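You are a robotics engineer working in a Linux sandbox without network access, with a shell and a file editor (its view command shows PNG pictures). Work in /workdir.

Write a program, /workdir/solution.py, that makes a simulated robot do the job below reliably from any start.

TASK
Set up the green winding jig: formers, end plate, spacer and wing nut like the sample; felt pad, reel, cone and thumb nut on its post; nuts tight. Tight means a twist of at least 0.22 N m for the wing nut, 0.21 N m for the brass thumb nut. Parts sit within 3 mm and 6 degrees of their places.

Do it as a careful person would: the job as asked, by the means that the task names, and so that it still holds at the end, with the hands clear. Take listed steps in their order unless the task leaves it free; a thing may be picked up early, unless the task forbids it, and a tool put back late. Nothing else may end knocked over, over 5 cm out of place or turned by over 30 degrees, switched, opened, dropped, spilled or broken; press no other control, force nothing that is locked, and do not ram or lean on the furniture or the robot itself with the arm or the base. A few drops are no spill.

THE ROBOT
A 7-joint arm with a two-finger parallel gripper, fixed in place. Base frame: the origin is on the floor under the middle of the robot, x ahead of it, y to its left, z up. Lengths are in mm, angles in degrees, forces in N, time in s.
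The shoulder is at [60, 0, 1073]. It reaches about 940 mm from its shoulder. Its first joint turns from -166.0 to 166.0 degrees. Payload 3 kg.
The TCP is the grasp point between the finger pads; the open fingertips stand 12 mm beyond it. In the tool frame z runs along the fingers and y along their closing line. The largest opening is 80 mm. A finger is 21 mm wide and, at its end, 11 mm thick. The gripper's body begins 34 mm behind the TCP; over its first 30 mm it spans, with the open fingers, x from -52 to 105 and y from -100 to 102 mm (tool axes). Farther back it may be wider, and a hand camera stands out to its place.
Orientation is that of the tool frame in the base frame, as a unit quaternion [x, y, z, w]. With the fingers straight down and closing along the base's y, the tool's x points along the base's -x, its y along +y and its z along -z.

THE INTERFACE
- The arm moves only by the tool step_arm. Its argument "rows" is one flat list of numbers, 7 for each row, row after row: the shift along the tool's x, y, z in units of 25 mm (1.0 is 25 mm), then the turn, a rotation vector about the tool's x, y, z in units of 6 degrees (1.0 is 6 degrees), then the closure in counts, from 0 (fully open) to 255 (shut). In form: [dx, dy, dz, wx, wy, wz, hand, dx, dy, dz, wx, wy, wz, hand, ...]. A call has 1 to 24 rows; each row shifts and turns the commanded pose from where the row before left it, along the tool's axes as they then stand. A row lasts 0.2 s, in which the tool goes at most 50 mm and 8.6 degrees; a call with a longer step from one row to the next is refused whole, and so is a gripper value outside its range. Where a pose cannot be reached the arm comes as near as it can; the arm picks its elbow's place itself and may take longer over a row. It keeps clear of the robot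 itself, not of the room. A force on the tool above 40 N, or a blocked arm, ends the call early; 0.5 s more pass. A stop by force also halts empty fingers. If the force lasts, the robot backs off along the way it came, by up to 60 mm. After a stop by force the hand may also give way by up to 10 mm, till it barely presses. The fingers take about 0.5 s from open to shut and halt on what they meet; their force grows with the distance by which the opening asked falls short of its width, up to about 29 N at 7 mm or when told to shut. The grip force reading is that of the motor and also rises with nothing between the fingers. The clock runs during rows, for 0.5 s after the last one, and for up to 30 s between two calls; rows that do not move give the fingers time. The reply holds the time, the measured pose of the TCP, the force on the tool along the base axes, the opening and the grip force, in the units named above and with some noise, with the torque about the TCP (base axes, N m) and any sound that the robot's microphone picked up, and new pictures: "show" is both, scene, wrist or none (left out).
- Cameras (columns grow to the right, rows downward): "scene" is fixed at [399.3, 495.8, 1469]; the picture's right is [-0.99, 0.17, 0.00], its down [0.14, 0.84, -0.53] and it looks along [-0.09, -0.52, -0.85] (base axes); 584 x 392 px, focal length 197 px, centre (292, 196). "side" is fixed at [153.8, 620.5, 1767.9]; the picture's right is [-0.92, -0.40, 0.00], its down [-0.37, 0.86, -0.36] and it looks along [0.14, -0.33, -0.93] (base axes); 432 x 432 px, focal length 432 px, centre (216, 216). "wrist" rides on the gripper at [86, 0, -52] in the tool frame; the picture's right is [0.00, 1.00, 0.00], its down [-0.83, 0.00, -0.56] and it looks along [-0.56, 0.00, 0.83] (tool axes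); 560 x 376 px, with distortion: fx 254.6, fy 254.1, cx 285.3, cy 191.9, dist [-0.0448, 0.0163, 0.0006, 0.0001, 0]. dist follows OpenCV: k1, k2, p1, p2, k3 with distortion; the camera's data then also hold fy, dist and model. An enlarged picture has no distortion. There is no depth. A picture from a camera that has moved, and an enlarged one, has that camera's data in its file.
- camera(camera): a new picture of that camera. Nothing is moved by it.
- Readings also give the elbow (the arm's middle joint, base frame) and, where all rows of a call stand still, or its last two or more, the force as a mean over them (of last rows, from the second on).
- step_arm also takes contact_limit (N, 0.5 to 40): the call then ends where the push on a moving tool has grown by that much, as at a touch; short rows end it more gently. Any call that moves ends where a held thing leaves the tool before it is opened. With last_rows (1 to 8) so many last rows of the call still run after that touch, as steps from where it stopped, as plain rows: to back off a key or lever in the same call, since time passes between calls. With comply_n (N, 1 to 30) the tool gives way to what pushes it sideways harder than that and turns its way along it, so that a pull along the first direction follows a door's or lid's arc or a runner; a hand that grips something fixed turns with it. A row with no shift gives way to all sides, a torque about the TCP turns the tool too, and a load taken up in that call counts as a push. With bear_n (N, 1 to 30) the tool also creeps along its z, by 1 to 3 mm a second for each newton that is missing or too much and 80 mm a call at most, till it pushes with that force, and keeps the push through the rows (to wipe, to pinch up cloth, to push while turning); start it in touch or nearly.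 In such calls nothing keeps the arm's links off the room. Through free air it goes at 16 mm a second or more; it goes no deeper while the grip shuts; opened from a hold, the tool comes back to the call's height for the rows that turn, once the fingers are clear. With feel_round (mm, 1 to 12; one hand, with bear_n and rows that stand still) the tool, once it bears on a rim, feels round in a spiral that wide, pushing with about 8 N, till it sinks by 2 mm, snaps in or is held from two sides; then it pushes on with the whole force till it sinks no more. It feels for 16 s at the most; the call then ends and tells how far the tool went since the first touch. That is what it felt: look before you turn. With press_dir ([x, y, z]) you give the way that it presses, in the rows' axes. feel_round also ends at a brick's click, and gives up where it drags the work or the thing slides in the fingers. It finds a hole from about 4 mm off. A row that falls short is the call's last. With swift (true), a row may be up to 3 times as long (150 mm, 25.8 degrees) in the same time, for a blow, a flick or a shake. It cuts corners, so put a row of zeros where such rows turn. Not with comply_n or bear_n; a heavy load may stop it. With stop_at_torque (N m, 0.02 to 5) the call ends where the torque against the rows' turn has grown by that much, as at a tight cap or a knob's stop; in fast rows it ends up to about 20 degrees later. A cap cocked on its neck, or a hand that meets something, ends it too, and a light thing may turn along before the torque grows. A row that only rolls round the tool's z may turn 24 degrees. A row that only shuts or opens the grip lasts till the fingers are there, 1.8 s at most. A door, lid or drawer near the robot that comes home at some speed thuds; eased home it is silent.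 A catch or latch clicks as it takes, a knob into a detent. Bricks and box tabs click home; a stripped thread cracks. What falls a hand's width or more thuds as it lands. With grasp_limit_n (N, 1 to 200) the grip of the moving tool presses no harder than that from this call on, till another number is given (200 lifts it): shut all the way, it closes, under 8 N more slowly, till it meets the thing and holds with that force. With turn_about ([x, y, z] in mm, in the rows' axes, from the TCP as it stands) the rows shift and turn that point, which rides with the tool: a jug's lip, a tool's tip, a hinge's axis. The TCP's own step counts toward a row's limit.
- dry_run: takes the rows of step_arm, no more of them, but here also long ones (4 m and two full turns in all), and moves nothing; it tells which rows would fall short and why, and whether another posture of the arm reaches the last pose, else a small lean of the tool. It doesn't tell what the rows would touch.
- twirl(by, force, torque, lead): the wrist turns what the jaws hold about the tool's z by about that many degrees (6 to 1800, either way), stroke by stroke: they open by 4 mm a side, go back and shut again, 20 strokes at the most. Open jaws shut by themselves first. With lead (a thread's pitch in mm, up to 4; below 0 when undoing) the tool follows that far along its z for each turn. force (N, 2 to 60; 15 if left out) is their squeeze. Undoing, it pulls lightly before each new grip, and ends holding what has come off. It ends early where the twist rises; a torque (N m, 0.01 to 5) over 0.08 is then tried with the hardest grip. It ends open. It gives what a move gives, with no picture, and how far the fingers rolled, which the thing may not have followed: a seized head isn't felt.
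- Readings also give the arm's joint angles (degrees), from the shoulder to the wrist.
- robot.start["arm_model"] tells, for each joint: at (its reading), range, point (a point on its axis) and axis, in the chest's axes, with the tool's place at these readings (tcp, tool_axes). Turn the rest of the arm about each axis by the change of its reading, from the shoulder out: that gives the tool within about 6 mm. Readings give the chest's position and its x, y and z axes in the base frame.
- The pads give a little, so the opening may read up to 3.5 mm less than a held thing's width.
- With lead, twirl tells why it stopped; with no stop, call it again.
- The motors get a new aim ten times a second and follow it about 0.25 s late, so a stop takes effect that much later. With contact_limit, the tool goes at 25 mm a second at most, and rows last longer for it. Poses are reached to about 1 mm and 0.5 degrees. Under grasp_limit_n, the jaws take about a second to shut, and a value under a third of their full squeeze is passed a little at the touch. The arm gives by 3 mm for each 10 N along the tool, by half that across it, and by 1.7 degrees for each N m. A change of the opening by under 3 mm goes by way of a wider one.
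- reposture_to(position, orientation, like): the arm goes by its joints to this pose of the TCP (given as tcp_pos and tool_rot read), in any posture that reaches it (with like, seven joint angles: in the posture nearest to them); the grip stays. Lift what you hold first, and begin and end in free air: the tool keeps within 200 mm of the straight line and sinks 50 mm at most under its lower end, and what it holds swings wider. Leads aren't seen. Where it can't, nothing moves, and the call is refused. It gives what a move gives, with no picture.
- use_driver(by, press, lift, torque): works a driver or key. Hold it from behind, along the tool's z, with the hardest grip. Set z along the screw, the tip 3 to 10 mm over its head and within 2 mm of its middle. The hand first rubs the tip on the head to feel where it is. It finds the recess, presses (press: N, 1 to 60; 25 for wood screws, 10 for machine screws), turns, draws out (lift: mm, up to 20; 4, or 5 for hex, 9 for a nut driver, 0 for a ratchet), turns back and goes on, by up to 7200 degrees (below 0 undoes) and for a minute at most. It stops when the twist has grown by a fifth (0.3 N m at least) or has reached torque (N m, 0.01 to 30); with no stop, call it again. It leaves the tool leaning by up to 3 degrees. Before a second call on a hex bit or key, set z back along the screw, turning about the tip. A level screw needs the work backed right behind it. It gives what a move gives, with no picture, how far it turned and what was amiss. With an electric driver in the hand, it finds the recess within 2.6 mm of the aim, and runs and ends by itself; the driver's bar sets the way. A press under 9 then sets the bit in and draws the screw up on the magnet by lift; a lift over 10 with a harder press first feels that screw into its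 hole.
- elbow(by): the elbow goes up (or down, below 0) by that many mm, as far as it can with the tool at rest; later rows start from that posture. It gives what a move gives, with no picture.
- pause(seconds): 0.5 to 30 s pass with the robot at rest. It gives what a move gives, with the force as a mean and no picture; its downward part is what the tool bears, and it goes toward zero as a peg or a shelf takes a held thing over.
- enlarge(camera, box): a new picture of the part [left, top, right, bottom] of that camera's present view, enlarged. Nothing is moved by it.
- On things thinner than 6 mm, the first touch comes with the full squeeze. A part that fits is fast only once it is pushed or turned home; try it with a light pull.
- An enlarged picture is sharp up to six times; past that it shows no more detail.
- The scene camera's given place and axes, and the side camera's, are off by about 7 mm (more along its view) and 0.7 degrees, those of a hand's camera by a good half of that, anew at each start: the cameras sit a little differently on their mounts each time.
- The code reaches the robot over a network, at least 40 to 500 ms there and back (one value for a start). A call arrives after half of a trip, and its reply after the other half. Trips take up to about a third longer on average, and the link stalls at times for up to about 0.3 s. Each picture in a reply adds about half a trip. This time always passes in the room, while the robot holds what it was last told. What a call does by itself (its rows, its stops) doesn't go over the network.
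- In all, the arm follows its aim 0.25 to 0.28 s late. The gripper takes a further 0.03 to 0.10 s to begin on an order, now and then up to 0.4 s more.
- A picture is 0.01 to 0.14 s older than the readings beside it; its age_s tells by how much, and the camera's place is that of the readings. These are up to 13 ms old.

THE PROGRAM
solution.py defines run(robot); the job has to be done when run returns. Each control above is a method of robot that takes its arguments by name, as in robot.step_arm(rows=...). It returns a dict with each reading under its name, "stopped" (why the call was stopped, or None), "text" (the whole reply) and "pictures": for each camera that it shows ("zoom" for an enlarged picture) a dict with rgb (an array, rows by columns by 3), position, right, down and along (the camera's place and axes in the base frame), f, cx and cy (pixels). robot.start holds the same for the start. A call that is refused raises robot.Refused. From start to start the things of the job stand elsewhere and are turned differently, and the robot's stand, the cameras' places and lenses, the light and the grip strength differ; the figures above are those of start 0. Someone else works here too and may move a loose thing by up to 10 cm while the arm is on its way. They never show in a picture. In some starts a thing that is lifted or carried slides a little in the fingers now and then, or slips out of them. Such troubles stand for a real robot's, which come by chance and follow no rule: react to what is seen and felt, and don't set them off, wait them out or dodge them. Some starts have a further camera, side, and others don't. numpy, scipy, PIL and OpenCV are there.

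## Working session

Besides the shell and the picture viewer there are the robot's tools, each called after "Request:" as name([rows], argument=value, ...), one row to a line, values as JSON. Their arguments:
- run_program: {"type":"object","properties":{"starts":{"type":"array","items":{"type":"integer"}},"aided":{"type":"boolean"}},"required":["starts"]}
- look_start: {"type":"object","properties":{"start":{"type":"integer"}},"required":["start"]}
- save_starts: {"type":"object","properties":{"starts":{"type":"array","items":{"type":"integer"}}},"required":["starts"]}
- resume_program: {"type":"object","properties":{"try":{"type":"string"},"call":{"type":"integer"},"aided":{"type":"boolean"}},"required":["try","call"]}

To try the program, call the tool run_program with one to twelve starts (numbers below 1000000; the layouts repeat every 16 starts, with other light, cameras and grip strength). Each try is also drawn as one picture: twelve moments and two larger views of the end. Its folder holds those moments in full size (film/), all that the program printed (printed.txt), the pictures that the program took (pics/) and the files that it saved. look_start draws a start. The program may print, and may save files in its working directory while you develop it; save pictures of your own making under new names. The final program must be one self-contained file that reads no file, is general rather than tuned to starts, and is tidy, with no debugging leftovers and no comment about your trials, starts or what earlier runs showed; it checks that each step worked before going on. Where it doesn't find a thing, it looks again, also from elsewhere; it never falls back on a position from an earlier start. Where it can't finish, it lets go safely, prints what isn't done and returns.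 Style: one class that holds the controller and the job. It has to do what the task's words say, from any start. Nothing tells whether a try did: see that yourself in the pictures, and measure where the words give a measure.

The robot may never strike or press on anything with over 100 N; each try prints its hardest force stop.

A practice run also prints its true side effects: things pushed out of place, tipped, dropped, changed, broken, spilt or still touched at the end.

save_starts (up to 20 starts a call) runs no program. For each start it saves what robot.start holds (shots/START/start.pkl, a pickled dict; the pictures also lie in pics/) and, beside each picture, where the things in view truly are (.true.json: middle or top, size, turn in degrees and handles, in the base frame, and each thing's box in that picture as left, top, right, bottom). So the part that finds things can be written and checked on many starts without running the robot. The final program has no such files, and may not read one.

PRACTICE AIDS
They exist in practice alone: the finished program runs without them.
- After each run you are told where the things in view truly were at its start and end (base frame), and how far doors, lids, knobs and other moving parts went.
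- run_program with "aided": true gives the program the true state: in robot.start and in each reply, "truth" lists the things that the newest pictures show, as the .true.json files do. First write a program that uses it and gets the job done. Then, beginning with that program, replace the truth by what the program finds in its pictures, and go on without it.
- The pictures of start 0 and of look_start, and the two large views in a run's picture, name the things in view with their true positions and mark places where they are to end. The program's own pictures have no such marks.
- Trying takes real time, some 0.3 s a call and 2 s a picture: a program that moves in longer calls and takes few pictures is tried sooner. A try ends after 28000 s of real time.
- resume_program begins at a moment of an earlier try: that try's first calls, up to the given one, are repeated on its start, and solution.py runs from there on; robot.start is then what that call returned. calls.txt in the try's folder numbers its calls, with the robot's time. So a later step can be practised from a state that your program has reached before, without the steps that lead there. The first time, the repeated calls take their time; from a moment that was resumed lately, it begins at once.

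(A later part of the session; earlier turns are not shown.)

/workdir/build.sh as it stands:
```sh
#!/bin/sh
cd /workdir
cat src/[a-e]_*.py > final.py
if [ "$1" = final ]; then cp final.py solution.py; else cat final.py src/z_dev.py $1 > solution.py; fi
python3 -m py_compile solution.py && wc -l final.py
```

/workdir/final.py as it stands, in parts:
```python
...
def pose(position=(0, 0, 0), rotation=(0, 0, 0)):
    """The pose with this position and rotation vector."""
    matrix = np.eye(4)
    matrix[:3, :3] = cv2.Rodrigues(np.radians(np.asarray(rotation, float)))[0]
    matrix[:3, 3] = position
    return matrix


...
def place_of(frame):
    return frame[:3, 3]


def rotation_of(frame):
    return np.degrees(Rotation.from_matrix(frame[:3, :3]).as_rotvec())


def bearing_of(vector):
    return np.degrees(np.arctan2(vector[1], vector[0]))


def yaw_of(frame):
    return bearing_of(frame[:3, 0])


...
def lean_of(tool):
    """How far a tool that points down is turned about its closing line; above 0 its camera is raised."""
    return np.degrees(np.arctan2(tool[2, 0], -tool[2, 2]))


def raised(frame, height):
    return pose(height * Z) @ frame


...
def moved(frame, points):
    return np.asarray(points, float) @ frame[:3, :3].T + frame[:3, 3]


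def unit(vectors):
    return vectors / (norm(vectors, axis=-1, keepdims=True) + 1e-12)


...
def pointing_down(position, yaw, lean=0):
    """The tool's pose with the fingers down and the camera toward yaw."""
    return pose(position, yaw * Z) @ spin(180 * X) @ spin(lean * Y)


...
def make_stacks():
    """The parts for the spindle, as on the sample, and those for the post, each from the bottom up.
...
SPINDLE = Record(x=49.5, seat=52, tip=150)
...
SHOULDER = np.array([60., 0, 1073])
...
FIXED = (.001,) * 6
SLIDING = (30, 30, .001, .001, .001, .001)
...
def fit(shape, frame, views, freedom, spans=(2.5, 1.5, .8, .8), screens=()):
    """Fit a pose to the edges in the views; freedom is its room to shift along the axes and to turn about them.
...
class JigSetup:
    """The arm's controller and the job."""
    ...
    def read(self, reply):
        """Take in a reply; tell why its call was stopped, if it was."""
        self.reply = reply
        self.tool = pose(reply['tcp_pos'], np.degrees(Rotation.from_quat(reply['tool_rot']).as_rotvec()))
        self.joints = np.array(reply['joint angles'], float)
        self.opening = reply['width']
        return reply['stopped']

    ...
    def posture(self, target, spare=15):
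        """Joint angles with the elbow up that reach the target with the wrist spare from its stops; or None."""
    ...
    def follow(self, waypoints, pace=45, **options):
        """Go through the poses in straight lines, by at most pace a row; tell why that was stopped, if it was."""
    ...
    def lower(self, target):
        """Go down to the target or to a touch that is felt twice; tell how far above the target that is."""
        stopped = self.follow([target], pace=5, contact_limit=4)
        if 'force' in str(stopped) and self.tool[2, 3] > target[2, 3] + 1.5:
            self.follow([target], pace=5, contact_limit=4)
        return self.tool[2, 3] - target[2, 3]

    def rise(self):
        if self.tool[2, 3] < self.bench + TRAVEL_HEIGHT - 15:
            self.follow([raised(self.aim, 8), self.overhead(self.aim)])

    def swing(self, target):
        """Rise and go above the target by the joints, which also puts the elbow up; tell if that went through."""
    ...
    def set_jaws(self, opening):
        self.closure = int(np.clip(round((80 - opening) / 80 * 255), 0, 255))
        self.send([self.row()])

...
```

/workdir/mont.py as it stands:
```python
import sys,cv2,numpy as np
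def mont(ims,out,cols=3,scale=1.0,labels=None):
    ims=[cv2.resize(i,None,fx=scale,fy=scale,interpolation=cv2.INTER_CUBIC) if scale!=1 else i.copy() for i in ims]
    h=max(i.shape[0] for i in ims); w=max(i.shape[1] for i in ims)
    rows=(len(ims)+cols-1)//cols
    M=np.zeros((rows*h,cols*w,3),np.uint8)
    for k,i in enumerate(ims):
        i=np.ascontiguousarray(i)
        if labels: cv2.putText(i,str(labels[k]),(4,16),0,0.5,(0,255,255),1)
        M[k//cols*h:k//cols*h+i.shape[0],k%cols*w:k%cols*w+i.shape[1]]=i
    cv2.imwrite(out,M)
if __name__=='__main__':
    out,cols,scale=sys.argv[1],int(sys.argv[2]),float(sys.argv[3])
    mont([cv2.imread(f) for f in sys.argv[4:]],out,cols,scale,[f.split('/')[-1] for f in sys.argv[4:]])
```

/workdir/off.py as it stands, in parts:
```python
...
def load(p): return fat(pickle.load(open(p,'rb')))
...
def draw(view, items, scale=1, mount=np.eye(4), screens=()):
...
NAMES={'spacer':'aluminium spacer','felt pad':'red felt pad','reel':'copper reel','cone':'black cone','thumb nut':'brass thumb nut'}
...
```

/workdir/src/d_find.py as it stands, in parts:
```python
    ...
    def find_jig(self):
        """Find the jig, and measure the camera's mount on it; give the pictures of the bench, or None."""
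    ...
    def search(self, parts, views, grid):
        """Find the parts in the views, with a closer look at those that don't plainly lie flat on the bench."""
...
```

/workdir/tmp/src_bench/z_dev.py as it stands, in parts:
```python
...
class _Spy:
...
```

View /workdir/tmp/vv.png

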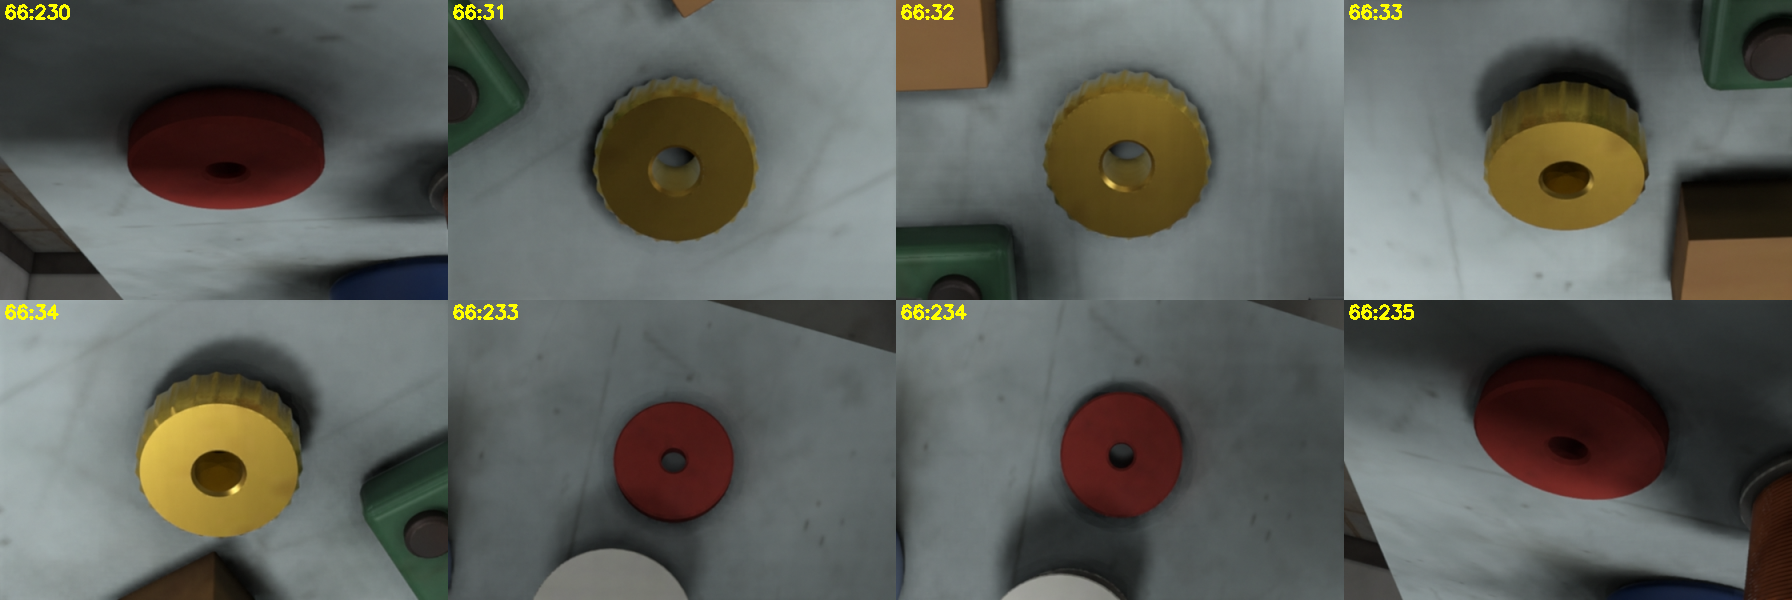

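```bash
cd /workdir && cat off.py job.py; cat tmp/x2.py | head -30; cat > tmp/p1.py <<'EOF'
exec(open('/workdir/off.py').read())
d=load('runs/032_start66/v230.pkl'); v=d['view']; print(d['truth']['red felt pad']); print(place_of(v.frame), place_of(d['tool']), place_of(d['mount']), rotation_of(d['mount']))
pad=make_stacks()[1][0]
ims=[]
for x in (773,767.1):
    f=pose((x,-494.8,760.2)); r=fit(pad.shape,f,[v],SLIDING); print(x,place_of(r.frame),r.support,r.evidence, fit(pad.shape,f,[v],FIXED,(.8,)).support)
    ims.append(draw(v,[(pad.shape,f)]))
cv2.imwrite('tmp/vv.png',np.hstack(ims))
EOF
python3 tmp/p1.py
```

```text
import os; os.environ['OMP_NUM_THREADS']='1'
import pickle, glob, sys, time
for _f in sorted(glob.glob('/workdir/src/[ab]_*.py')): exec(open(_f).read())
from mont import mont
def fat(o):
    if isinstance(o, dict) and 'VIEW' in o:
        rgb=o['rgb'].astype(np.float32)
        return Record(rgb=rgb, tone=cv2.GaussianBlur(16*np.sqrt(rgb+8),(0,0),.7), lens=o['lens'], frame=o['frame'], clear=o['clear'].astype(np.float32))
    if isinstance(o, dict): return {k: fat(v) for k,v in o.items()}
    if isinstance(o, list): return [fat(v) for v in o]
    return o
def load(p): return fat(pickle.load(open(p,'rb')))
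def rundir(s): return '/workdir/runs/%s_start%d'%('022' if s<8 else '023', s)
def draw(view, items, scale=1, mount=np.eye(4), screens=()):
    im=np.ascontiguousarray(np.clip(view.rgb,0,255).astype(np.uint8)[:,:,::-1])
    if scale!=1: im=cv2.resize(im,None,fx=scale,fy=scale,interpolation=cv2.INTER_CUBIC)
    cam=view.frame@mount
    for shape,frame,*c in items:
        p,_=outline(shape,frame,place_of(cam),screens)
        for u in (pixels(view.lens,cam,moved(frame,p))+.5)*scale-.5:
            if np.abs(u).max()<5000: cv2.circle(im,tuple(int(round(k*16)) for k in u),8,c[0] if c else (0,0,255),-1,cv2.LINE_AA,4)
    return im
def fm(o): return '<%.1f %.1f %.1f y%.2f t%.2f>'%(*o[:3,3],yaw_of(o),tilt_of(o))
np.set_printoptions(precision=2,suppress=True,linewidth=160)
NAMES={'spacer':'aluminium spacer','felt pad':'red felt pad','reel':'copper reel','cone':'black cone','thumb nut':'brass thumb nut'}
def survey(s):
    S=load(rundir(s)+'/survey.pkl'); j,m=pickle.load(open('/workdir/tmp/cal%d.pkl'%s,'rb'))
    for v in S['views']+S['pins']+sum(S['close'].values(),[]): v.frame=v.frame@inv(S['mount'])@m
    S['jig']=pose(place_of(j),yaw_of(j)*Z); S['mount']=m
    return Record(**S)
def true_of(S,part): return S.truth.get(NAMES.get(part.name,part.name))
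ALL=[s for s in range(16) if s!=12]
def bench_white(views,grid):
    cols=np.vstack([rectify(v,v.rgb,grid)[::4,::4][rectify(v,v.clear,grid)[::4,::4]>.99] for v in views])
    l=cols.sum(1)
    return np.median(cols[l>np.median(l)],0)
def balanced(s):
    S=survey(s); S.grid=make_grid(S.jig@pose((-160,-110,0)),(800,420),1.5); w=bench_white(S.views,S.grid)
    for v in S.views+sum(S.close.values(),[]): v.rgb=v.rgb/w
    return S
# offline JigSetup from a state pickle
exec(open('/workdir/off.py').read())
exec(''.join(open(f).read() for f in sorted(glob.glob('/workdir/src/[cde]_*.py'))))
def job_from(path):
    j=JigSetup.__new__(JigSetup); vars(j).update(pickle.load(open(path,'rb'))); return j
def first_state(d): return sorted(glob.glob(d+'/state_*.pkl'),key=lambda p:int(p.split('_')[-1][:-4]))[0]
def map_image(j):
    im=cv2.applyColorMap(np.clip(j.clutter*1.7,0,255).astype(np.uint8),cv2.COLORMAP_JET); im[j.clutter==0]=200; im[j.worktop==0]=90
    for sh,fr in j.things():
        for so in sh.solids: cv2.polylines(im,[cv2.convexHull(cells(j.grid,moved(fr,np.vstack(so))).astype(np.int32))],True,(0,0,0))
    return im[::-1]

def run(robot):
    job = JigSetup.__new__(JigSetup); vars(job).update(_pickle.load(open('/workdir/runs/025_start0/state_felt_pad_283.pkl', 'rb')))
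    job.robot = _Spy(robot); job.read(robot.start); job.aim = job.tool; job.closure = int((80 - job.opening) / 80 * 255)
    def show(tag): print(tag, _f(job.tool), job.reply['ft_force'], job.reply['torque'], job.reply['stopped'])
    top = job.tool; show('start')
    for k in range(3):
        job.lower(raised(top, 774 - top[2, 3])); show('lower')
        if job.reply['stopped']:
            job.send([job.row(1.5 * Z), job.row(1.5 * Z)] + [job.row()] * 3); show('push')
            job.robot.camera(camera='scene'); job.robot.camera(camera='side'); job.robot.camera(camera='wrist')
        job.follow([top])
{'name': 'red felt pad', 'centre': [773.0, -495.0, 764.0], 'size': [44.0, 44.0, 8.0], 'yaw': -141.0, 'tilt': 0, 'foot_top_z': [760.0, 768.0]}
[ 664.23 -491.68  820.84] [ 768.4 -495.4  825. ] [ 0.79  0.24 -1.61] [-0.48 -0.02 -0.18]
773 [ 769.04 -494.12  760.2 ] 0.6254529947777019 54.011269027273826 0.1448128158385542
767.1 [ 767.32 -494.14  760.2 ] 0.7557806529141015 79.90129322545022 0.6077911335363342
```

View /workdir/tmp/vv.png

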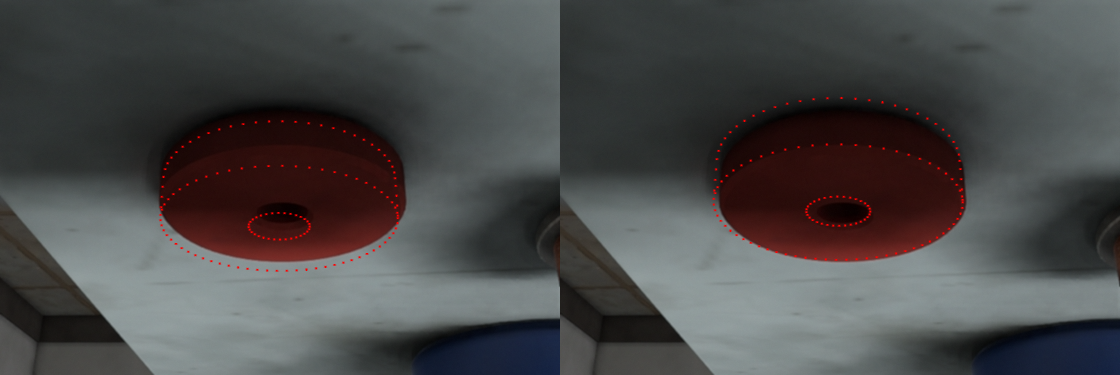

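```bash
cd /workdir && cat > tmp/la.py <<'EOF'
exec(open('/workdir/off.py').read())
import re
parts={p.name:p for s in make_stacks() for p in s}
rows=[]
for d in sys.argv[1:]:
    L=open(d+'/log.txt').read().split('\n'); out=[]
    for i,l in enumerate(L):
        m=re.search(r'> look_again (.*?) \[<(\S+) (\S+) (\S+) y\S+ t(\S+)>\] reach=6',l)
        if not m or float(m[5])>1 or float(m[4])>763: continue
        r=next(x for x in L[i:] if '< look_again' in x)
        q=re.search(r'frame=<(\S+) (\S+) (\S+) .*support=(\S+) .*view(\d+)',r)
        if float(q[4])<.5: continue
        V=pickle.load(open(d+'/v%03d.pkl'%int(q[5]),'rb')); t=V['truth'].get(NAMES.get(m[1],m[1]))
        if not t: continue
        eye=place_of(V['view']['frame']); T=np.array(t['centre']); p=np.array([float(q[k]) for k in (1,2)]); p0=np.array([float(m[k]) for k in (2,3)])
        u=unit((T-eye)[:2]); el=(eye[2]-T[2])/norm((T-eye)[:2])
        if norm(p-T[:2])>12: continue
        rows.append((norm((T-SHOULDER)[:2]),lean_of(V['tool']),(p-T[:2])@u,(p0-T[:2])@u,-(p-T[:2])@u*el, np.cross(u,p-T[:2])))
        if abs(rows[-1][2])>1.7: print(d[-11:],m[1],np.round(rows[-1],1))
R=np.array(rows)
for a,b in ((0,500),(500,600),(600,700),(700,780),(780,999)):
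    s=R[(R[:,0]>=a)&(R[:,0]<b)]; print(a,b,len(s),'along',s[:,2].mean().round(2),s[:,2].std().round(2),'prior',s[:,3].mean().round(2),s[:,3].std().round(2),'across',s[:,5].std().round(2))
for a,b in ((-40,-25),(-25,-5),(-5,5),(5,25),(25,50)):
    s=R[(R[:,1]>=a)&(R[:,1]<b)]
    if len(s): print('lean',a,b,len(s),'along',s[:,2].mean().round(2),s[:,2].std().round(2),'prior',s[:,3].mean().round(2),s[:,3].std().round(2))
EOF
python3 tmp/la.py runs/031_start* runs/032_start* 2>&1 | grep -v Deprec
cat > tmp/xhand.py <<'EOF'

def run(robot):
    job = JigSetup(_Spy(robot)); job.find_jig(); job.set_jaws(0)
    tip = moved(job.jig, (SPINDLE.x, 0, SPINDLE.tip))
    probes = [((s * 75, y), (-s, 0)) for s in (1, -1) for y in (-95, -75, -50, -28, 28, 50, 75, 95)] + [((-75, 0), (1, 0)), ((130, 0), (-1, 0))]
    probes += [((x, s * 125), (0, -s)) for s in (1, -1) for x in (-40, -20, 0, 20, 40)] + [((x, s * 50), (0, -s)) for s in (1, -1) for x in (70, 95)]
    for (x, y), (dx, dy) in probes:
        own = np.array([x, y, 0.])
        for away in (90, 60, 120, 30):
            yaw = yaw_of(job.jig) + away + 180 - bearing_of((x, -y))
            tool = pointing_down((0, 0, 0), yaw); tool = pose(tip - moved(tool, own)) @ tool
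            if job.posture(tool) is not None: break
        if not job.swing(tool): print('skip', x, y); continue
        out = []
        for depth in (42, 60, 85, 110):
            start = raised(tool, -depth)
            if depth > 90 and np.hypot(x, y) < 100: continue
            if job.follow([raised(start, 22)]) or job.lower(start) > 2:
                out.append('V%d:%s' % (depth, moved(inv(job.tool), tip).round().astype(int).tolist())); break
            stop = job.follow([start @ pose((-dx * 55, -dy * 55, 0))], pace=5, contact_limit=2.5)
            out.append('%d:%s%s' % (depth, moved(inv(job.tool), tip)[:2].round().astype(int).tolist(), '' if stop else 'free'))
            job.follow([start], pace=20)
        print((x, y), ' '.join(out))
    job.rise()
EOF
./build.sh tmp/xhand.py
```

```text
  rows.append((norm((T-SHOULDER)[:2]),lean_of(V['tool']),(p-T[:2])@u,(p0-T[:2])@u,-(p-T[:2])@u*el, np.cross(u,p-T[:2])))
031_start50 end plate [753.7  20.1  -1.7  -0.4   3.2  -0.4]
031_start55 end plate [665.5  -0.1   1.9   0.5  -2.    0.6]
031_start55 thumb nut [576.9 -33.2  -5.5   1.1   2.8  -1.5]
032_start66 wing nut [771.3  -0.2  -1.8  -1.2   2.1   0.8]
032_start66 felt pad [868.  -33.1  -5.9  -0.2   3.1   0.7]
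032_start66 felt pad [884.7 -33.2  -5.9  -0.4   3.6  -0.3]
032_start68 wing nut [656.8   0.1  -1.7  -1.5   2.9   0. ]
0 500 21 along 0.03 0.62 prior -0.1 0.57 across 0.53
500 600 43 along 0.19 1.04 prior -0.0 1.68 across 0.71
600 700 97 along 0.09 0.64 prior 0.0 0.66 across 0.64
700 780 61 along 0.1 0.73 prior -0.0 0.65 across 0.59
780 999 21 along -0.39 1.9 prior -0.16 1.02 across 0.69
lean -40 -25 10 along -1.58 2.87 prior -0.36 1.35
lean -25 -5 9 along 0.23 0.54 prior 0.09 0.62
lean -5 5 203 along 0.15 0.64 prior -0.01 0.96
lean 5 25 11 along -0.13 0.72 prior -0.09 0.53
lean 25 50 10 along 0.02 0.67 prior 0.05 0.62
1375 final.py
```

Request:
run_program(starts=[0])

```text
start 0: the program ran to its end; ended at 892 s after 583 calls; force stops 0; side effects: none; picture: runs/033_start0/film.png
truly, at the start (base frame, mm): largest former middle [484.0, 265.0, 767.0], turned -32.0 degrees; large former middle [326.0, 416.0, 767.0], turned 106.0 degrees; small former middle [557.0, 146.0, 767.0], turned -103.0 degrees; smallest former middle [395.0, 324.0, 767.0], turned -39.0 degrees; end plate middle [372.0, 531.0, 765.0], turned -139.0 degrees; aluminium spacer middle [472.0, 511.0, 768.0], turned -56.0 degrees; red felt pad middle [550.0, 366.0, 764.0], turned -57.0 degrees; copper reel middle [602.0, 320.0, 782.0], turned -45.0 degrees; black cone middle [243.0, 615.0, 770.0], turned -157.0 degrees; wing nut middle [447.0, 445.0, 768.0], turned 58.0 degrees; brass thumb nut middle [230.0, 446.0, 773.0], turned 8.0 degrees
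truly, at the end (base frame, mm): largest former middle [484.0, 265.0, 767.0], turned -32.0 degrees; large former middle [326.0, 416.0, 767.0], turned 106.0 degrees; small former middle [557.0, 146.0, 767.0], turned -103.0 degrees; smallest former middle [395.0, 324.0, 767.0], turned -39.0 degrees; end plate middle [372.0, 531.0, 765.0], turned -139.0 degrees; aluminium spacer middle [472.0, 511.0, 768.0], turned -56.0 degrees; red felt pad middle [550.0, 366.0, 764.0], turned -57.0 degrees; copper reel middle [602.0, 320.0, 782.0], turned -45.0 degrees; black cone middle [243.0, 615.0, 770.0], turned -157.0 degrees; wing nut middle [447.0, 445.0, 768.0], turned 58.0 degrees; brass thumb nut middle [230.0, 446.0, 773.0], turned 8.0 degrees; cone holder middle [85.0, 679.0, 768.0], turned 45.0 degrees; sample former set middle [53.0, 781.0, 823.0], turned -45.0 degrees; parts tray middle [318.0, 813.0, 772.0], turned 135.0 degrees
(75, -95) 42:[35, -95] 60:[35, -95] 85:[40, -95] 110:[45, -96]
(75, -75) 42:[35, -75] 60:[47, -75] 85:[54, -74] 110:[58, -76]
(75, -50) 42:[36, -50] 60:[51, -49] 85:[57, -52]
(75, -28) 42:[35, -28] 60:[43, -28] 85:[53, -28]
(75, 28) 42:[34, 28] 60:[47, 29] 85:[57, 28]
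(75, 50) 42:[41, 50] 60:[54, 51] 85:[58, 49]
(75, 75) 42:[37, 75] 60:[50, 74] 85:[54, 75] 110:[60, 76]
(75, 95) 42:[34, 96] 60:[38, 94] 85:[42, 95] 110:[48, 96]
(-75, -95) 42:[-34, -95] 60:[-35, -94] 85:[-39, -95] 110:[-46, -95]
(-75, -75) 42:[-34, -75] 60:[-45, -76] 85:[-53, -75] 110:[-58, -74]
(-75, -50) 42:[-34, -49] 60:[-49, -51] 85:[-56, -50]
(-75, -28) 42:[-34, -27] 60:[-43, -29] 85:[-54, -28]
(-75, 28) 42:[-35, 28] 60:[-50, 28] 85:[-59, 28]
(-75, 50) 42:[-44, 49] 60:[-56, 51] 85:[-60, 49]
(-75, 75) 42:[-40, 75] 60:[-52, 76] 85:[-57, 74] 110:[-62, 75]
(-75, 95) 42:[-35, 95] 60:[-39, 95] 85:[-45, 95] 110:[-51, 95]
(-75, 0) 42:[-35, 1] 60:[-56, -1] 85:[-60, 0]
(130, 0) 42:[75, 0]free 60:[105, 1] 85:[113, -2] 110:[117, 1]
(-40, 125) 42:[-41, 71] 60:[-40, 96] 85:[-40, 102] 110:[-40, 106]
(-20, 125) 42:[-20, 103] 60:[-19, 107] 85:[-21, 110] 110:[-21, 116]
(0, 125) 42:[0, 104] 60:[1, 111] 85:[0, 114] 110:[0, 120]
(20, 125) 42:[20, 104] 60:[21, 106] 85:[20, 110] 110:[20, 116]
(40, 125) 42:[40, 69] 60:[41, 91] 85:[39, 103] 110:[40, 104]
(-40, -125) 42:[-40, -69]free 60:[-40, -84] 85:[-41, -93] 110:[-40, -100]
(-20, -125) 42:[-20, -104] 60:[-20, -104] 85:[-20, -108] 110:[-21, -112]
(0, -125) 42:[0, -104] 60:[0, -105] 85:[1, -111] 110:[-1, -115]
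(20, -125) 42:[21, -103] 60:[18, -103] 85:[21, -109] 110:[22, -112]
(40, -125) 42:[40, -70]free 60:[39, -88] 85:[41, -94] 110:[39, -102]
(70, 50) 42:[70, -5]free 60:[71, -6]free 85:[70, 9]
(95, 50) 42:[95, -5]free 60:[95, 16] 85:[95, 20] 110:[95, 20]
(70, -50) 42:[70, 5]free 60:[70, 5]free 85:[70, -8]
(95, -50) 42:[95, 4]free 60:[95, -15] 85:[94, -19] 110:[96, -19]
```

```bash
cd /workdir && cat > tmp/rd.py <<'EOF'
import re,sys,numpy as np
for d in sys.argv[1:]:
    try: L=open(d+'/log.txt').read().split('\n')
    except: continue
    part=None
    for i,l in enumerate(L):
        m=re.search(r'> pick_up (.*) $',l)
        if m: part=m[1]
        if '< pick_up True' in l:
            j=i
            while not re.search(r'#\d+ step',L[j]): j-=1
            P=np.array([float(x) for x in re.search(r'<(\S+) (\S+) (\S+) y',L[j]).groups()]); t0=float(re.search(r' t(\d+) ',L[j])[1])
        m=re.search(r'> carry <(\S+) (\S+) (\S+) y',l)
        if m: T=np.array([float(x) for x in m.groups()])
        if l.strip().startswith('#') and 'left the tool' in l and not any('FORCED' in x for x in L[i:i+4]):
            Q=np.array([float(x) for x in re.search(r'<(\S+) (\S+) (\S+) y',l).groups()])
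            print(d[5:],part,'from pick %.0f up %.0f, to target %.0f'%(np.hypot(*(Q-P)[:2]),Q[2]-P[2],np.hypot(*(Q-T)[:2])),'dt',float(re.search(r' t(\d+) ',l)[1])-t0, re.search(r'stopped.*',l)[0][:30])
EOF
python3 tmp/rd.py runs/025* runs/030* runs/031* runs/032*; n=$(grep -n "FOUND large former" runs/032_start65/log.txt | cut -d: -f1); sed -n "$n,\$p" runs/032_start65/log.txt | grep "plan_grasp {\|contact_limit\|look_again \[" | cut -c1-200 | head -50
```

```text
025_start0 wing nut from pick 99 up 16, to target 2 dt 14.0 stopped in row 9: the held thi
025_start2 thumb nut from pick 48 up 58, to target 177 dt 3.0 stopped in row 12: the held th
025_start4 thumb nut from pick 142 up 82, to target 89 dt 3.0 stopped in row 10: the held th
030_start35 end plate from pick 106 up 94, to target 139 dt 2.0 stopped in row 8: the held thi
030_start35 wing nut from pick 45 up 62, to target 242 dt 2.0 stopped in row 10: the held th
030_start35 wing nut from pick 152 up 119, to target 123 dt 5.0 stopped in row 23: the held th
030_start37 reel from pick 83 up 41, to target 204 dt 3.0 stopped in row 9: the held thi
030_start38 felt pad from pick 245 up 71, to target 86 dt 5.0 stopped in row 20: the held th
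030_start38 reel from pick 399 up 118, to target 0 dt 5.0 stopped in row 18: the held th
030_start40 reel from pick 318 up 44, to target 116 dt 3.0 stopped in row 14: the held th
030_start40 cone from pick 142 up 120, to target 1 dt 4.0 stopped in row 10: the held th
030_start43 felt pad from pick 209 up 61, to target 151 dt 4.0 stopped in row 11: the held th
030_start44 thumb nut from pick 77 up 127, to target 27 dt 2.0 stopped in row 8: the held thi
031_start55 thumb nut from pick 2 up 60, to target 3 dt 2.0 stopped in row 7: the held thi
032_start77 felt pad from pick 235 up 118, to target 29 dt 4.0 stopped in row 13: the held th
032_start78 thumb nut from pick 68 up 75, to target 168 dt 3.0 stopped in row 12: the held th
         < plan_grasp {tool=<673.1 444.7 779.6 y101.8 t40.0> hold=<-4.6 0.0 22.2 y180.0 t40.0> span=63.56 opening=70.56 cost=68.76} cpu 1.3 real 724
         < look_again [{frame=<671.1 454.9 759.7 y-54.0 t0.0> support=0.89 evidence=314.98} view84] cpu 0.1 real 733
           #204 step 24 {'contact_limit': 4} t445 <673.2 444.4 874.7 y102.0 t39.8> F [0.1, -0.3, 0.0] Tz 0.0 w 71.2 0.0 q [25, 47, 6, 82, 47, 48, 75]  
           #205 step 19 {'contact_limit': 4} t447 <673.2 444.8 859.6 y102.0 t39.8> F [-0.8, -0.8, 0.9] Tz -0.02 w 71.1 0.1 q [25, 49, 6, 82, 48, 47, 74] stopped in row 5: the force on the tool changed
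           #206 step 16 {'contact_limit': 4} t448 <673.1 443.9 858.6 y102.0 t39.8> F [0.1, -0.8, 0.5] Tz 0.02 w 71.1 0.2 q [25, 49, 6, 82, 48, 47, 74] stopped in row 2: the force on the tool changed b
         < plan_grasp {tool=<673.6 443.5 779.4 y-78.0 t33.0> hold=<0.9 0.0 23.0 y-0.0 t33.0> span=63.56 opening=70.56 cost=80.44} cpu 1.1 real 741
         < look_again [{frame=<671.3 455.6 759.7 y-54.5 t0.0> support=0.84 evidence=114.24} view85] cpu 0.0 real 748
           #213 step 24 {'contact_limit': 4} t463 <673.1 445.1 873.2 y-78.5 t32.9> F [0.7, 0.1, -0.1] Tz 0.02 w 71.2 0.0 q [26, 47, 7, 82, 38, 46, -97]  
           #214 step 19 {'contact_limit': 4} t465 <673.2 445.1 858.5 y-78.5 t33.0> F [-0.2, 0.3, 1.9] Tz -0.01 w 71.3 0.4 q [26, 48, 7, 82, 38, 45, -98] stopped in row 5: the force on the tool changed
           #215 step 16 {'contact_limit': 4} t466 <673.3 444.7 858.1 y-78.4 t33.0> F [0.1, 0.2, 0.2] Tz 0.0 w 71.2 0.1 q [26, 48, 7, 82, 38, 45, -98] stopped in row 2: the force on the tool changed by
         < plan_grasp {tool=<662.1 461.0 779.6 y-30.5 t40.0> hold=<-4.6 0.0 22.2 y-0.0 t40.0> span=63.56 opening=77.56 cost=96.44} cpu 1.1 real 757
         < look_again [{frame=<670.9 454.9 759.7 y-54.2 t0.0> support=0.86 evidence=299.41} view86] cpu 0.1 real 765
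           #222 step 24 {'contact_limit': 4} t479 <661.6 461.2 858.9 y-29.9 t40.2> F [-0.2, 0.4, -0.2] Tz 0.01 w 78.2 0.2 q [47, 49, -5, 80, -49, 50, -73] stopped in row 19: the force on the tool chan
           #223 step 16 {'contact_limit': 4} t480 <661.4 461.1 858.0 y-30.0 t40.2> F [-1.2, -0.1, 1.8] Tz 0.0 w 78.1 0.1 q [47, 49, -5, 81, -49, 50, -73] stopped in row 3: the force on the tool change
         < plan_grasp {tool=<673.1 444.4 779.6 y101.8 t40.0> hold=<-4.6 -0.0 22.2 y180.0 t40.0> span=63.56 opening=70.56 cost=88.76} cpu 0.8 real 770
         < look_again [{frame=<671.3 455.1 759.7 y-54.0 t0.0> support=0.89 evidence=312.92} view87] cpu 0.1 real 776
           #230 step 24 {'contact_limit': 4} t496 <673.7 444.9 874.2 y102.0 t40.0> F [-0.7, -1.2, -0.2] Tz 0.03 w 71.3 0.0 q [26, 47, 5, 82, 48, 49, 75]  
           #231 step 19 {'contact_limit': 4} t498 <674.2 445.0 858.3 y102.2 t40.1> F [0.1, 0.4, 1.4] Tz 0.03 w 71.2 0.1 q [26, 49, 6, 82, 49, 47, 73] stopped in row 5: the force on the tool changed by
           #232 step 16 {'contact_limit': 4} t499 <673.7 444.4 857.5 y102.3 t39.8> F [0.5, -0.5, 0.3] Tz 0.01 w 71.2 0.1 q [26, 49, 6, 82, 49, 47, 73] stopped in row 3: the force on the tool changed b
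         < plan_grasp {tool=<661.2 461.0 779.4 y150.0 t33.0> hold=<0.9 -0.0 23.0 y180.0 t33.0> span=63.56 opening=77.56 cost=97.73} cpu 1.7 real 787
         < look_again [{frame=<671.1 453.9 759.7 y-53.7 t0.0> support=0.88 evidence=239.91} view88] cpu 0.1 real 796
           #239 step 24 {'contact_limit': 4} t512 <660.9 460.1 856.8 y150.2 t33.0> F [-0.1, 0.2, 0.9] Tz 0.01 w 78.1 0.0 q [46, 49, -4, 81, -40, 47, 100] stopped in row 20: the force on the tool chang
           #240 step 16 {'contact_limit': 4} t513 <661.2 460.5 856.5 y150.2 t33.0> F [0.2, -0.5, 0.5] Tz -0.01 w 78.0 0.1 q [46, 49, -4, 81, -40, 47, 100] stopped in row 2: the force on the tool chang
         < plan_grasp {tool=<673.6 442.4 779.4 y-77.7 t33.0> hold=<0.9 0.0 23.0 y-0.0 t33.0> span=63.56 opening=70.56 cost=93.24} cpu 1.7 real 803
         < look_again [{frame=<671.2 455.3 759.7 y-54.5 t0.0> support=0.84 evidence=122.24} view89] cpu 0.1 real 812
           #247 step 24 {'contact_limit': 4} t530 <673.1 444.5 872.0 y-78.4 t33.3> F [0.2, -0.4, 0.7] Tz 0.01 w 70.9 0.1 q [26, 47, 6, 82, 38, 46, -97]  
           #248 step 19 {'contact_limit': 4} t532 <673.1 444.1 856.0 y-78.4 t33.1> F [0.6, -0.2, -0.4] Tz 0.01 w 70.9 0.0 q [26, 49, 7, 82, 38, 45, -98] stopped in row 5: the force on the tool changed
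           #249 step 16 {'contact_limit': 4} t533 <675.1 445.0 855.9 y-78.3 t33.1> F [-1.3, -0.9, 0.7] Tz 0.01 w 70.9 0.0 q [26, 49, 7, 81, 38, 45, -98] stopped in row 3: the force on the tool changed
         < plan_grasp {tool=<659.9 462.0 778.5 y-30.5 t20.0> hold=<5.9 0.0 22.2 y0.0 t20.0> span=63.56 opening=77.56 cost=99.64} cpu 1.6 real 820
         < look_again [{frame=<671.1 455.3 759.7 y-54.0 t0.0> support=0.90 evidence=347.13} view90] cpu 0.1 real 826
           #256 step 24 {'contact_limit': 4} t545 <660.4 462.6 856.0 y-29.9 t19.8> F [-0.3, -0.4, 1.8] Tz 0.01 w 77.7 0.0 q [41, 49, -1, 78, -24, 49, -94] stopped in row 20: the force on the tool chan
           #257 step 16 {'contact_limit': 4} t546 <660.0 462.4 855.3 y-30.1 t20.0> F [1.0, 0.2, -0.1] Tz -0.05 w 77.7 0.1 q [41, 49, -1, 78, -25, 48, -93] stopped in row 3: the force on the tool chang
         < plan_grasp {tool=<659.0 462.4 775.7 y-30.0 t0.0> hold=<14.0 0.0 16.0 y0.0 t0.0> span=63.56 opening=70.56 cost=99.29} cpu 1.6 real 833
         < look_again [{frame=<670.6 455.3 759.7 y-54.0 t0.0> support=0.87 evidence=405.50} view91] cpu 0.1 real 838
           #264 step 24 {'contact_limit': 4} t559 <658.4 462.3 842.7 y-30.0 t0.0> F [0.0, -0.3, 1.0] Tz -0.01 w 70.9 0.0 q [36, 54, 2, 70, -2, 56, -111] stopped in row 21: the force on the tool change
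           #265 step 14 {'contact_limit': 4} t560 <658.4 462.7 842.4 y-30.0 t0.1> F [-0.3, 0.1, 0.8] Tz 0.04 w 71.0 0.1 q [36, 54, 3, 70, -2, 56, -111] stopped in row 2: the force on the tool changed 
         < plan_grasp {tool=<658.5 462.4 775.7 y150.0 t0.0> hold=<-14.0 -0.0 16.0 y-180.0 t0.0> span=63.56 opening=70.56 cost=98.65} cpu 1.5 real 845
         < look_again [{frame=<671.4 454.2 759.7 y-53.8 t0.0> support=0.83 evidence=385.64} view92] cpu 0.1 real 852
           #272 step 24 {'contact_limit': 4} t576 <659.9 461.4 842.7 y150.2 t0.4> F [0.7, -0.5, 0.3] Tz 0.03 w 71.0 0.1 q [38, 53, -1, 70, 1, 56, 67] stopped in row 22: the force on the tool changed b
           #273 step 14 {'contact_limit': 4} t577 <659.8 461.5 842.4 y150.3 t0.3> F [0.1, -0.5, 1.1] Tz 0.0 w 71.0 0.3 q [38, 54, -1, 71, 1, 56, 67] stopped in row 3: the force on the tool changed by 
         < plan_grasp {tool=<673.6 443.7 779.6 y102.2 t40.0> hold=<-4.6 -0.0 22.2 y180.0 t40.0> span=63.56 opening=70.56 cost=108.76} cpu 1.9 real 863
         < look_again [{frame=<671.3 455.0 759.7 y-54.0 t0.0> support=0.89 evidence=313.94} view93] cpu 0.1 real 870
           #280 step 24 {'contact_limit': 4} t590 <673.7 445.1 879.3 y101.8 t40.0> F [0.8, 0.6, 0.2] Tz 0.0 w 71.0 0.0 q [25, 47, 6, 82, 48, 49, 75]  
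           #281 step 20 {'contact_limit': 4} t594 <674.3 444.0 804.6 y101.9 t40.1> F [0.5, 0.3, -0.8] Tz 0.03 w 71.0 0.1 q [25, 55, 7, 79, 49, 45, 71] stopped in row 17: the force on the tool changed 
           #282 step 6 {'contact_limit': 4} t595 <674.7 444.8 803.8 y102.0 t40.0> F [0.5, -0.6, 0.9] Tz -0.02 w 71.0 0.0 q [25, 55, 7, 79, 49, 45, 71] stopped in row 3: the force on the tool changed b
         < plan_grasp {tool=<665.0 463.7 779.6 y-54.0 t40.0> hold=<-4.6 0.0 22.2 y-0.0 t40.0> span=48.00 opening=55.00 cost=108.07} cpu 1.6 real 879
         < look_again [{frame=<670.8 455.0 759.7 y-54.1 t0.0> support=0.84 evidence=286.50} view94] cpu 0.1 real 891
           #289 step 24 {'contact_limit': 4} t611 <664.7 464.3 850.1 y-54.0 t40.1> F [-0.2, -0.3, 3.1] Tz -0.01 w 55.1 0.1 q [47, 62, -1, 57, -40, 74, -64]  
           #290 step 14 {'contact_limit': 4} t613 <664.8 463.8 836.5 y-54.1 t40.0> F [-0.9, -0.1, 0.7] Tz 0.03 w 55.0 0.1 q [47, 63, -1, 57, -41, 73, -63] stopped in row 5: the force on the tool chang
           #291 step 12 {'contact_limit': 4} t614 <663.9 464.9 833.8 y-54.1 t40.0> F [1.0, -0.3, -0.7] Tz 0.0 w 55.0 0.0 q [47, 64, -1, 56, -41, 73, -63] stopped in row 3: the force on the tool change
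```

```bash
cd /workdir && n=$(grep -n "FOUND spacer" runs/032_start77/log.txt | head -1 | cut -d: -f1); sed -n "$n,\$p" runs/032_start77/log.txt | grep "plan_grasp {\|< lower\|look_again \[" | cut -c1-200 | head -30; n=$(grep -n "FOUND felt" runs/032_start68/log.txt | head -1 | cut -d: -f1); sed -n "$n,\$p" runs/032_start68/log.txt | grep -v "  err\|= fit\|= sweep" | cut -c1-220 | head -36; cat tmp/ex_cases.py tmp/ex_bench.py
```

```text
         < plan_grasp {tool=<288.7 355.2 787.6 y-87.2 t0.0> hold=<-6.0 0.0 15.0 y-90.0 t0.0> span=21.40 opening=35.40 cost=38.43} cpu 3.0 real 521
         < look_again [{frame=<288.5 361.1 772.6 y2.8 t0.0> support=0.86 evidence=71.82} view69] cpu 0.1 real 529
         < lower 52.14 cpu 0.0 real 535
         < plan_grasp {tool=<288.8 355.4 790.4 y-87.2 t20.0> hold=<0.8 0.0 18.7 y-90.0 t20.0> span=21.40 opening=35.40 cost=42.14} cpu 2.5 real 539
         < look_again [{frame=<288.7 361.7 772.6 y2.8 t0.0> support=0.88 evidence=73.12} view70] cpu 0.1 real 553
         < lower 38.07 cpu 0.0 real 557
         < plan_grasp {tool=<289.0 355.7 787.6 y-87.2 t0.0> hold=<-6.0 0.0 15.0 y-90.0 t0.0> span=21.40 opening=35.40 cost=58.43} cpu 2.2 real 559
         < look_again [{frame=<288.5 361.1 772.6 y2.8 t0.0> support=0.88 evidence=75.51} view71] cpu 0.1 real 569
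         < lower 51.24 cpu 0.0 real 577
         < plan_grasp {tool=<292.6 357.3 790.4 y-42.2 t20.0> hold=<0.8 0.0 18.7 y-46.8 t20.0> span=21.40 opening=35.40 cost=60.16} cpu 3.0 real 583
         < look_again [{frame=<288.0 361.7 772.6 y2.8 t0.0> support=0.92 evidence=76.64} view72] cpu 0.1 real 600
         < lower 25.47 cpu 0.0 real 607
         < plan_grasp {tool=<288.0 361.7 791.2 y137.8 t30.0> hold=<-9.3 -0.0 16.1 y130.9 t30.0> span=21.40 opening=35.40 cost=63.23} cpu 2.8 real 614
         < look_again [{frame=<288.6 360.9 772.6 y2.8 t0.0> support=0.89 evidence=78.55} view73] cpu 0.1 real 627
         < lower 41.20 cpu 0.0 real 632
         < plan_grasp {tool=<288.8 355.3 790.4 y-87.2 t20.0> hold=<-11.4 0.0 14.9 y-90.0 t20.0> span=21.40 opening=35.40 cost=59.62} cpu 3.3 real 636
         < look_again [{frame=<288.7 361.1 772.6 y2.8 t0.0> support=0.90 evidence=78.50} view74] cpu 0.1 real 650
         < lower 82.07 cpu 0.0 real 654
         < plan_grasp {tool=<289.0 355.4 790.4 y-87.2 t20.0> hold=<0.8 0.0 18.7 y-90.0 t20.0> span=21.40 opening=35.40 cost=62.14} cpu 4.1 real 658
         < look_again [{frame=<288.6 361.2 772.6 y2.8 t0.0> support=0.89 evidence=73.84} view75] cpu 0.1 real 671
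         < lower 37.97 cpu 0.0 real 676
         < plan_grasp {tool=<288.6 361.2 787.6 y137.8 t0.0> hold=<-0.0 -0.0 15.0 y135.0 t0.0> span=21.40 opening=35.40 cost=63.92} cpu 3.9 real 680
         < look_again [{frame=<281.8 353.9 772.6 y2.8 t0.0> support=0.38 evidence=1.18} view76] cpu 0.1 real 694
         < plan_grasp {tool=<287.9 353.6 781.7 y-99.7 t23.1> hold=<-2.7 0.1 11.8 y103.8 t23.2> span=21.67 opening=35.67 cost=64.74} cpu 3.4 real 795
         < look_again [{frame=<292.4 360.8 771.8 y150.8 t12.2> support=0.62 evidence=33.48} view89] cpu 0.1 real 809
         < lower 47.18 cpu 0.0 real 814
         < plan_grasp {tool=<294.1 355.8 782.5 y-57.6 t11.7> hold=<-3.2 -0.0 11.5 y148.3 t20.6> span=21.49 opening=35.49 cost=66.08} cpu 4.0 real 820
         < look_again [{frame=<291.2 359.8 771.8 y150.8 t12.2> support=0.60 evidence=32.79} view90] cpu 0.1 real 830
         < lower 32.01 cpu 0.0 real 833
         < plan_grasp {tool=<290.1 359.2 783.3 y123.5 t20.9> hold=<-4.1 0.0 10.9 y-33.9 t30.6> span=21.49 opening=35.49 cost=67.70} cpu 4.5 real 838
       FOUND felt pad <137.0 488.3 774.1 y-45.7 t30.0> TRUE ([137.0, 489.0, 773.0], 55.0, 29, 'jig', '[-113.0, -2.8, 12.9]') calls 6
       > height_on_pin felt pad 
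       < height_on_pin None cpu 0.0 real 1766
       > pick_up felt pad 
         > plan_grasp felt pad array 
         < plan_grasp {tool=<144.1 487.6 789.3 y-173.2 t35.9> hold=<-1.4 -5.2 19.9 y-134.7 t7.8> span=52.63 opening=66.63 cost=5.67} cpu 0.9 real 1768
         #505 repo 0  t1104 <142.9 471.2 1005.2 y-173.1 t35.8> F [0.0, -0.5, 0.8] Tz -0.01 w 0.0 33.5 q [69, -9, 3, 143, 51, 46, 34]  
         #506 step 1  t1106 <142.9 471.1 1005.2 y-173.1 t35.8> F [0.4, 0.1, -0.5] Tz 0.01 w 66.2 0.2 q [69, -9, 3, 143, 51, 46, 34]  
         #507 step 4  t1107 <141.7 471.2 833.1 y-173.1 t35.9> F [0.2, -0.3, -0.1] Tz 0.0 w 66.2 0.0 q [72, 16, 4, 140, 75, 34, 6]  
         > look_again felt pad [<135.6 489.8 770.6 y-45.7 t30.0>] reach=6
         < look_again [{frame=<135.7 489.8 770.6 y-45.7 t30.0> support=0.80 evidence=98.88} view154] cpu 0.1 real 1775
         #509 step 1  t1108 <141.8 471.2 832.8 y-173.1 t35.8> F [0.3, 0.1, -0.4] Tz -0.02 w 66.2 0.0 q [72, 16, 4, 140, 75, 34, 6]  
         > lower <144.3 487.7 789.3 y-173.2 t35.9> 
           #510 step 10 {'contact_limit': 4} t1111 <144.0 487.3 789.4 y-173.2 t35.7> F [0.1, -0.1, 0.0] Tz -0.01 w 66.2 0.1 q [71, 24, 5, 135, 79, 32, 1] stopped in row 10: the force on the tool changed by as much as was
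             STOPTEXT stopped in row 10: the force on the tool changed by as much as was asked; the commanded pose now lies on the row's line, as far along as the tool got
         < lower 0.14 cpu 0.0 real 1777
         #511 step 1  t1112 <144.4 487.0 790.9 y-173.2 t35.7> F [0.7, 0.7, 0.2] Tz 0.01 w 0.2 32.5 q [71, 24, 5, 135, 79, 32, 1] stopped in row 1: the force on the tool passed its limit at 40 N (the  
           STOPTEXT stopped in row 1: the force on the tool passed its limit at 40 N (the readings are from after the stop); the commanded pose is now the measured one
         #512 step 1  t1114 <144.5 486.8 791.0 y-173.2 t35.7> F [0.3, -0.6, 1.1] Tz -0.03 w 65.9 0.0 q [71, 24, 5, 135, 79, 32, 1]  
       < pick_up False cpu 1.2 real 1779
       > find felt pad 
         > examine_stacks felt pad [[felt pad reel cone thumb nut]] 
           > examine felt pad [105.0, 517.0, 780.1] 34 
             > view_round [105.0, 517.0, 796.1] 71.58 array 3 
               #513 step 6  t1116 <143.4 485.4 1005.6 y-173.5 t35.6> F [0.0, 0.1, -0.7] Tz -0.01 w 65.9 0.0 q [69, -7, 3, 141, 51, 46, 35]  
               #514 repo 0  t1119 <-19.4 430.6 1005.2 y35.2 t44.7> F [-0.5, -0.3, -0.3] Tz 0.0 w 65.9 0.1 q [110, -14, 2, 150, -60, 52, -60]  
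               #516 repo 0  t1122 <145.0 545.5 1021.4 y34.7 t8.1> F [-0.3, -0.5, 0.1] Tz -0.01 w 65.9 0.0 q [79, 7, 0, 116, 6, 63, -138]  
               #518 repo 0  t1128 <181.9 406.3 1005.2 y125.2 t39.8> F [-1.1, -0.5, -0.2] Tz -0.02 w 65.9 0.0 q [65, -21, 1, 157, 62, 39, 73]  
             < view_round [view155 view156 view157] cpu 0.1 real 1790
             = has_colour  True
           < examine True cpu 7.1 real 1797
         < examine_stacks None cpu 7.1 real 1797
       < find True cpu 7.1 real 1797
       FOUND felt pad <132.1 487.0 775.4 y-45.0 t34.8> TRUE ([132.0, 488.0, 775.0], 56.0, 34, 'jig', '[-110.1, 1.4, 14.9]') calls 7
       > height_on_pin felt pad 
       < height_on_pin None cpu 0.0 real 1797
exec(open('/workdir/off.py').read())
import re
cases=[]
for d in sorted(sum([glob.glob('/workdir/runs/%s_start*'%r) for r in sys.argv[1:]],[])):
    L=open(d+'/log.txt').read().split('\n')
    states=sorted(glob.glob(d+'/state_*.pkl'),key=lambda p:int(p[:-4].split('_')[-1]))
    n=0
    for i,l in enumerate(L):
        m=re.match(r'\s*#(\d+)',l)
        if m: n=int(m[1])
        m=re.match(r'\s*> examine (.*) (\[.*\]) ?(?:reach=)?(\d+)?',l)
        if m:
            st=[p for p in states if int(p[:-4].split('_')[-1])<=n]
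            if not st: continue
            e=i
            while '< examine ' not in L[e]: e+=1
            vs=[int(x) for x in re.findall(r'view(\d+)',[x for x in L[i:e] if '< view_round' in x][0])]
            if len(vs)<2: continue
            T=pickle.load(open('%s/v%03d.pkl'%(d,vs[-1]),'rb'))['truth'].get(NAMES.get(m[1],m[1]))
            if T is None:
                f=[x for x in L[e:] if x.strip().startswith('FOUND')][0]
                t=re.search(r'TRUE \((\[.*?\]), (\S+), (\S+),',f); T=dict(centre=eval(t[1]),yaw=eval(t[2]),tilt=eval(t[3]))
            cases.append(dict(d=d,name=m[1],place=np.array(eval(m[2])),reach=int(m[3] or 16),views=vs,state=st[-1],T=T,old='True' in L[e]))
pickle.dump(cases,open('/workdir/tmp/ex_cases.pkl','wb'))
near=[c for c in cases if np.abs(c['place']-c['T']['centre'])[:2].max()<c['reach']+3 and -4<c['T']['centre'][2]-c['place'][2]<62]
print(len(cases),len(near),sum(c['old'] for c in near))
exec(open('/workdir/job.py').read())
cases=pickle.load(open('/workdir/tmp/ex_cases.pkl','rb'))
k,K=int(sys.argv[1]),int(sys.argv[2]); mode=sys.argv[3]
fresh={p.name:p for s in make_stacks() for p in s}
def is_near(c): return np.abs(c['place']-c['T']['centre'])[:2].max()<c['reach']+3 and -4<c['T']['centre'][2]-c['place'][2]<62
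seen=set(); sel=[]
for c in cases:
    key=(c['d'],c['name'],tuple(np.round(c['place']/25)),tuple(np.round(np.array(c['T']['centre'])/3)))
    if key in seen: continue
    seen.add(key)
    if is_near(c)==(mode=='near'): sel.append(c)
_fit=fit; LOG=[]
def fit(*a,**kw):
    r=_fit(*a,**kw); LOG.append((len(a[2]),r)); return r
for c in sel[k::K]:
    j=job_from(c['state'])
    for p in j.parts: p.shape=fresh[p.name].shape; p.colour=fresh[p.name].colour
    part=[p for p in j.parts if p.name==c['name']][0]; part.frame=None
    vs=[]
    for v in c['views']:
        V=load('%s/v%03d.pkl'%(c['d'],v)); V['view'].rgb=V['view'].rgb/V['white']; vs.append(V['view'])
    j.view_round=lambda *a: vs; LOG.clear(); t=time.process_time()
    r=j.examine(part,c['place'],c['reach'])
    T=c['T']; b=max([f for n,f in LOG if n>1],key=lambda f:f.evidence,default=None)
    err=r and norm(moved(part.frame,part.shape.middle)-T['centre']); tl=r and tilt_of(part.frame); tt=T.get('tilt') or 0
    ok=r and err<3.5 and (abs(tl-tt)<5 or part.reversible and abs(180-tl-tt)<5)
    tag='ok' if ok else 'WRONG' if r else 'MISS' if mode=='near' else 'none'
    print(tag,c['d'][-2:],c['name'],'v%d'%c['views'][0],'true t%s z%.0f'%(tt,T['centre'][2]-760),'err %.1f t%.0f'%(err,tl) if r else '','s%.2f e/r %.1f'%(b.support,b.evidence/part.shape.radius) if b else '',[round(float(f.support),2) for n,f in LOG if n==1],'cpu %.0f'%(time.process_time()-t),flush=True)
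```

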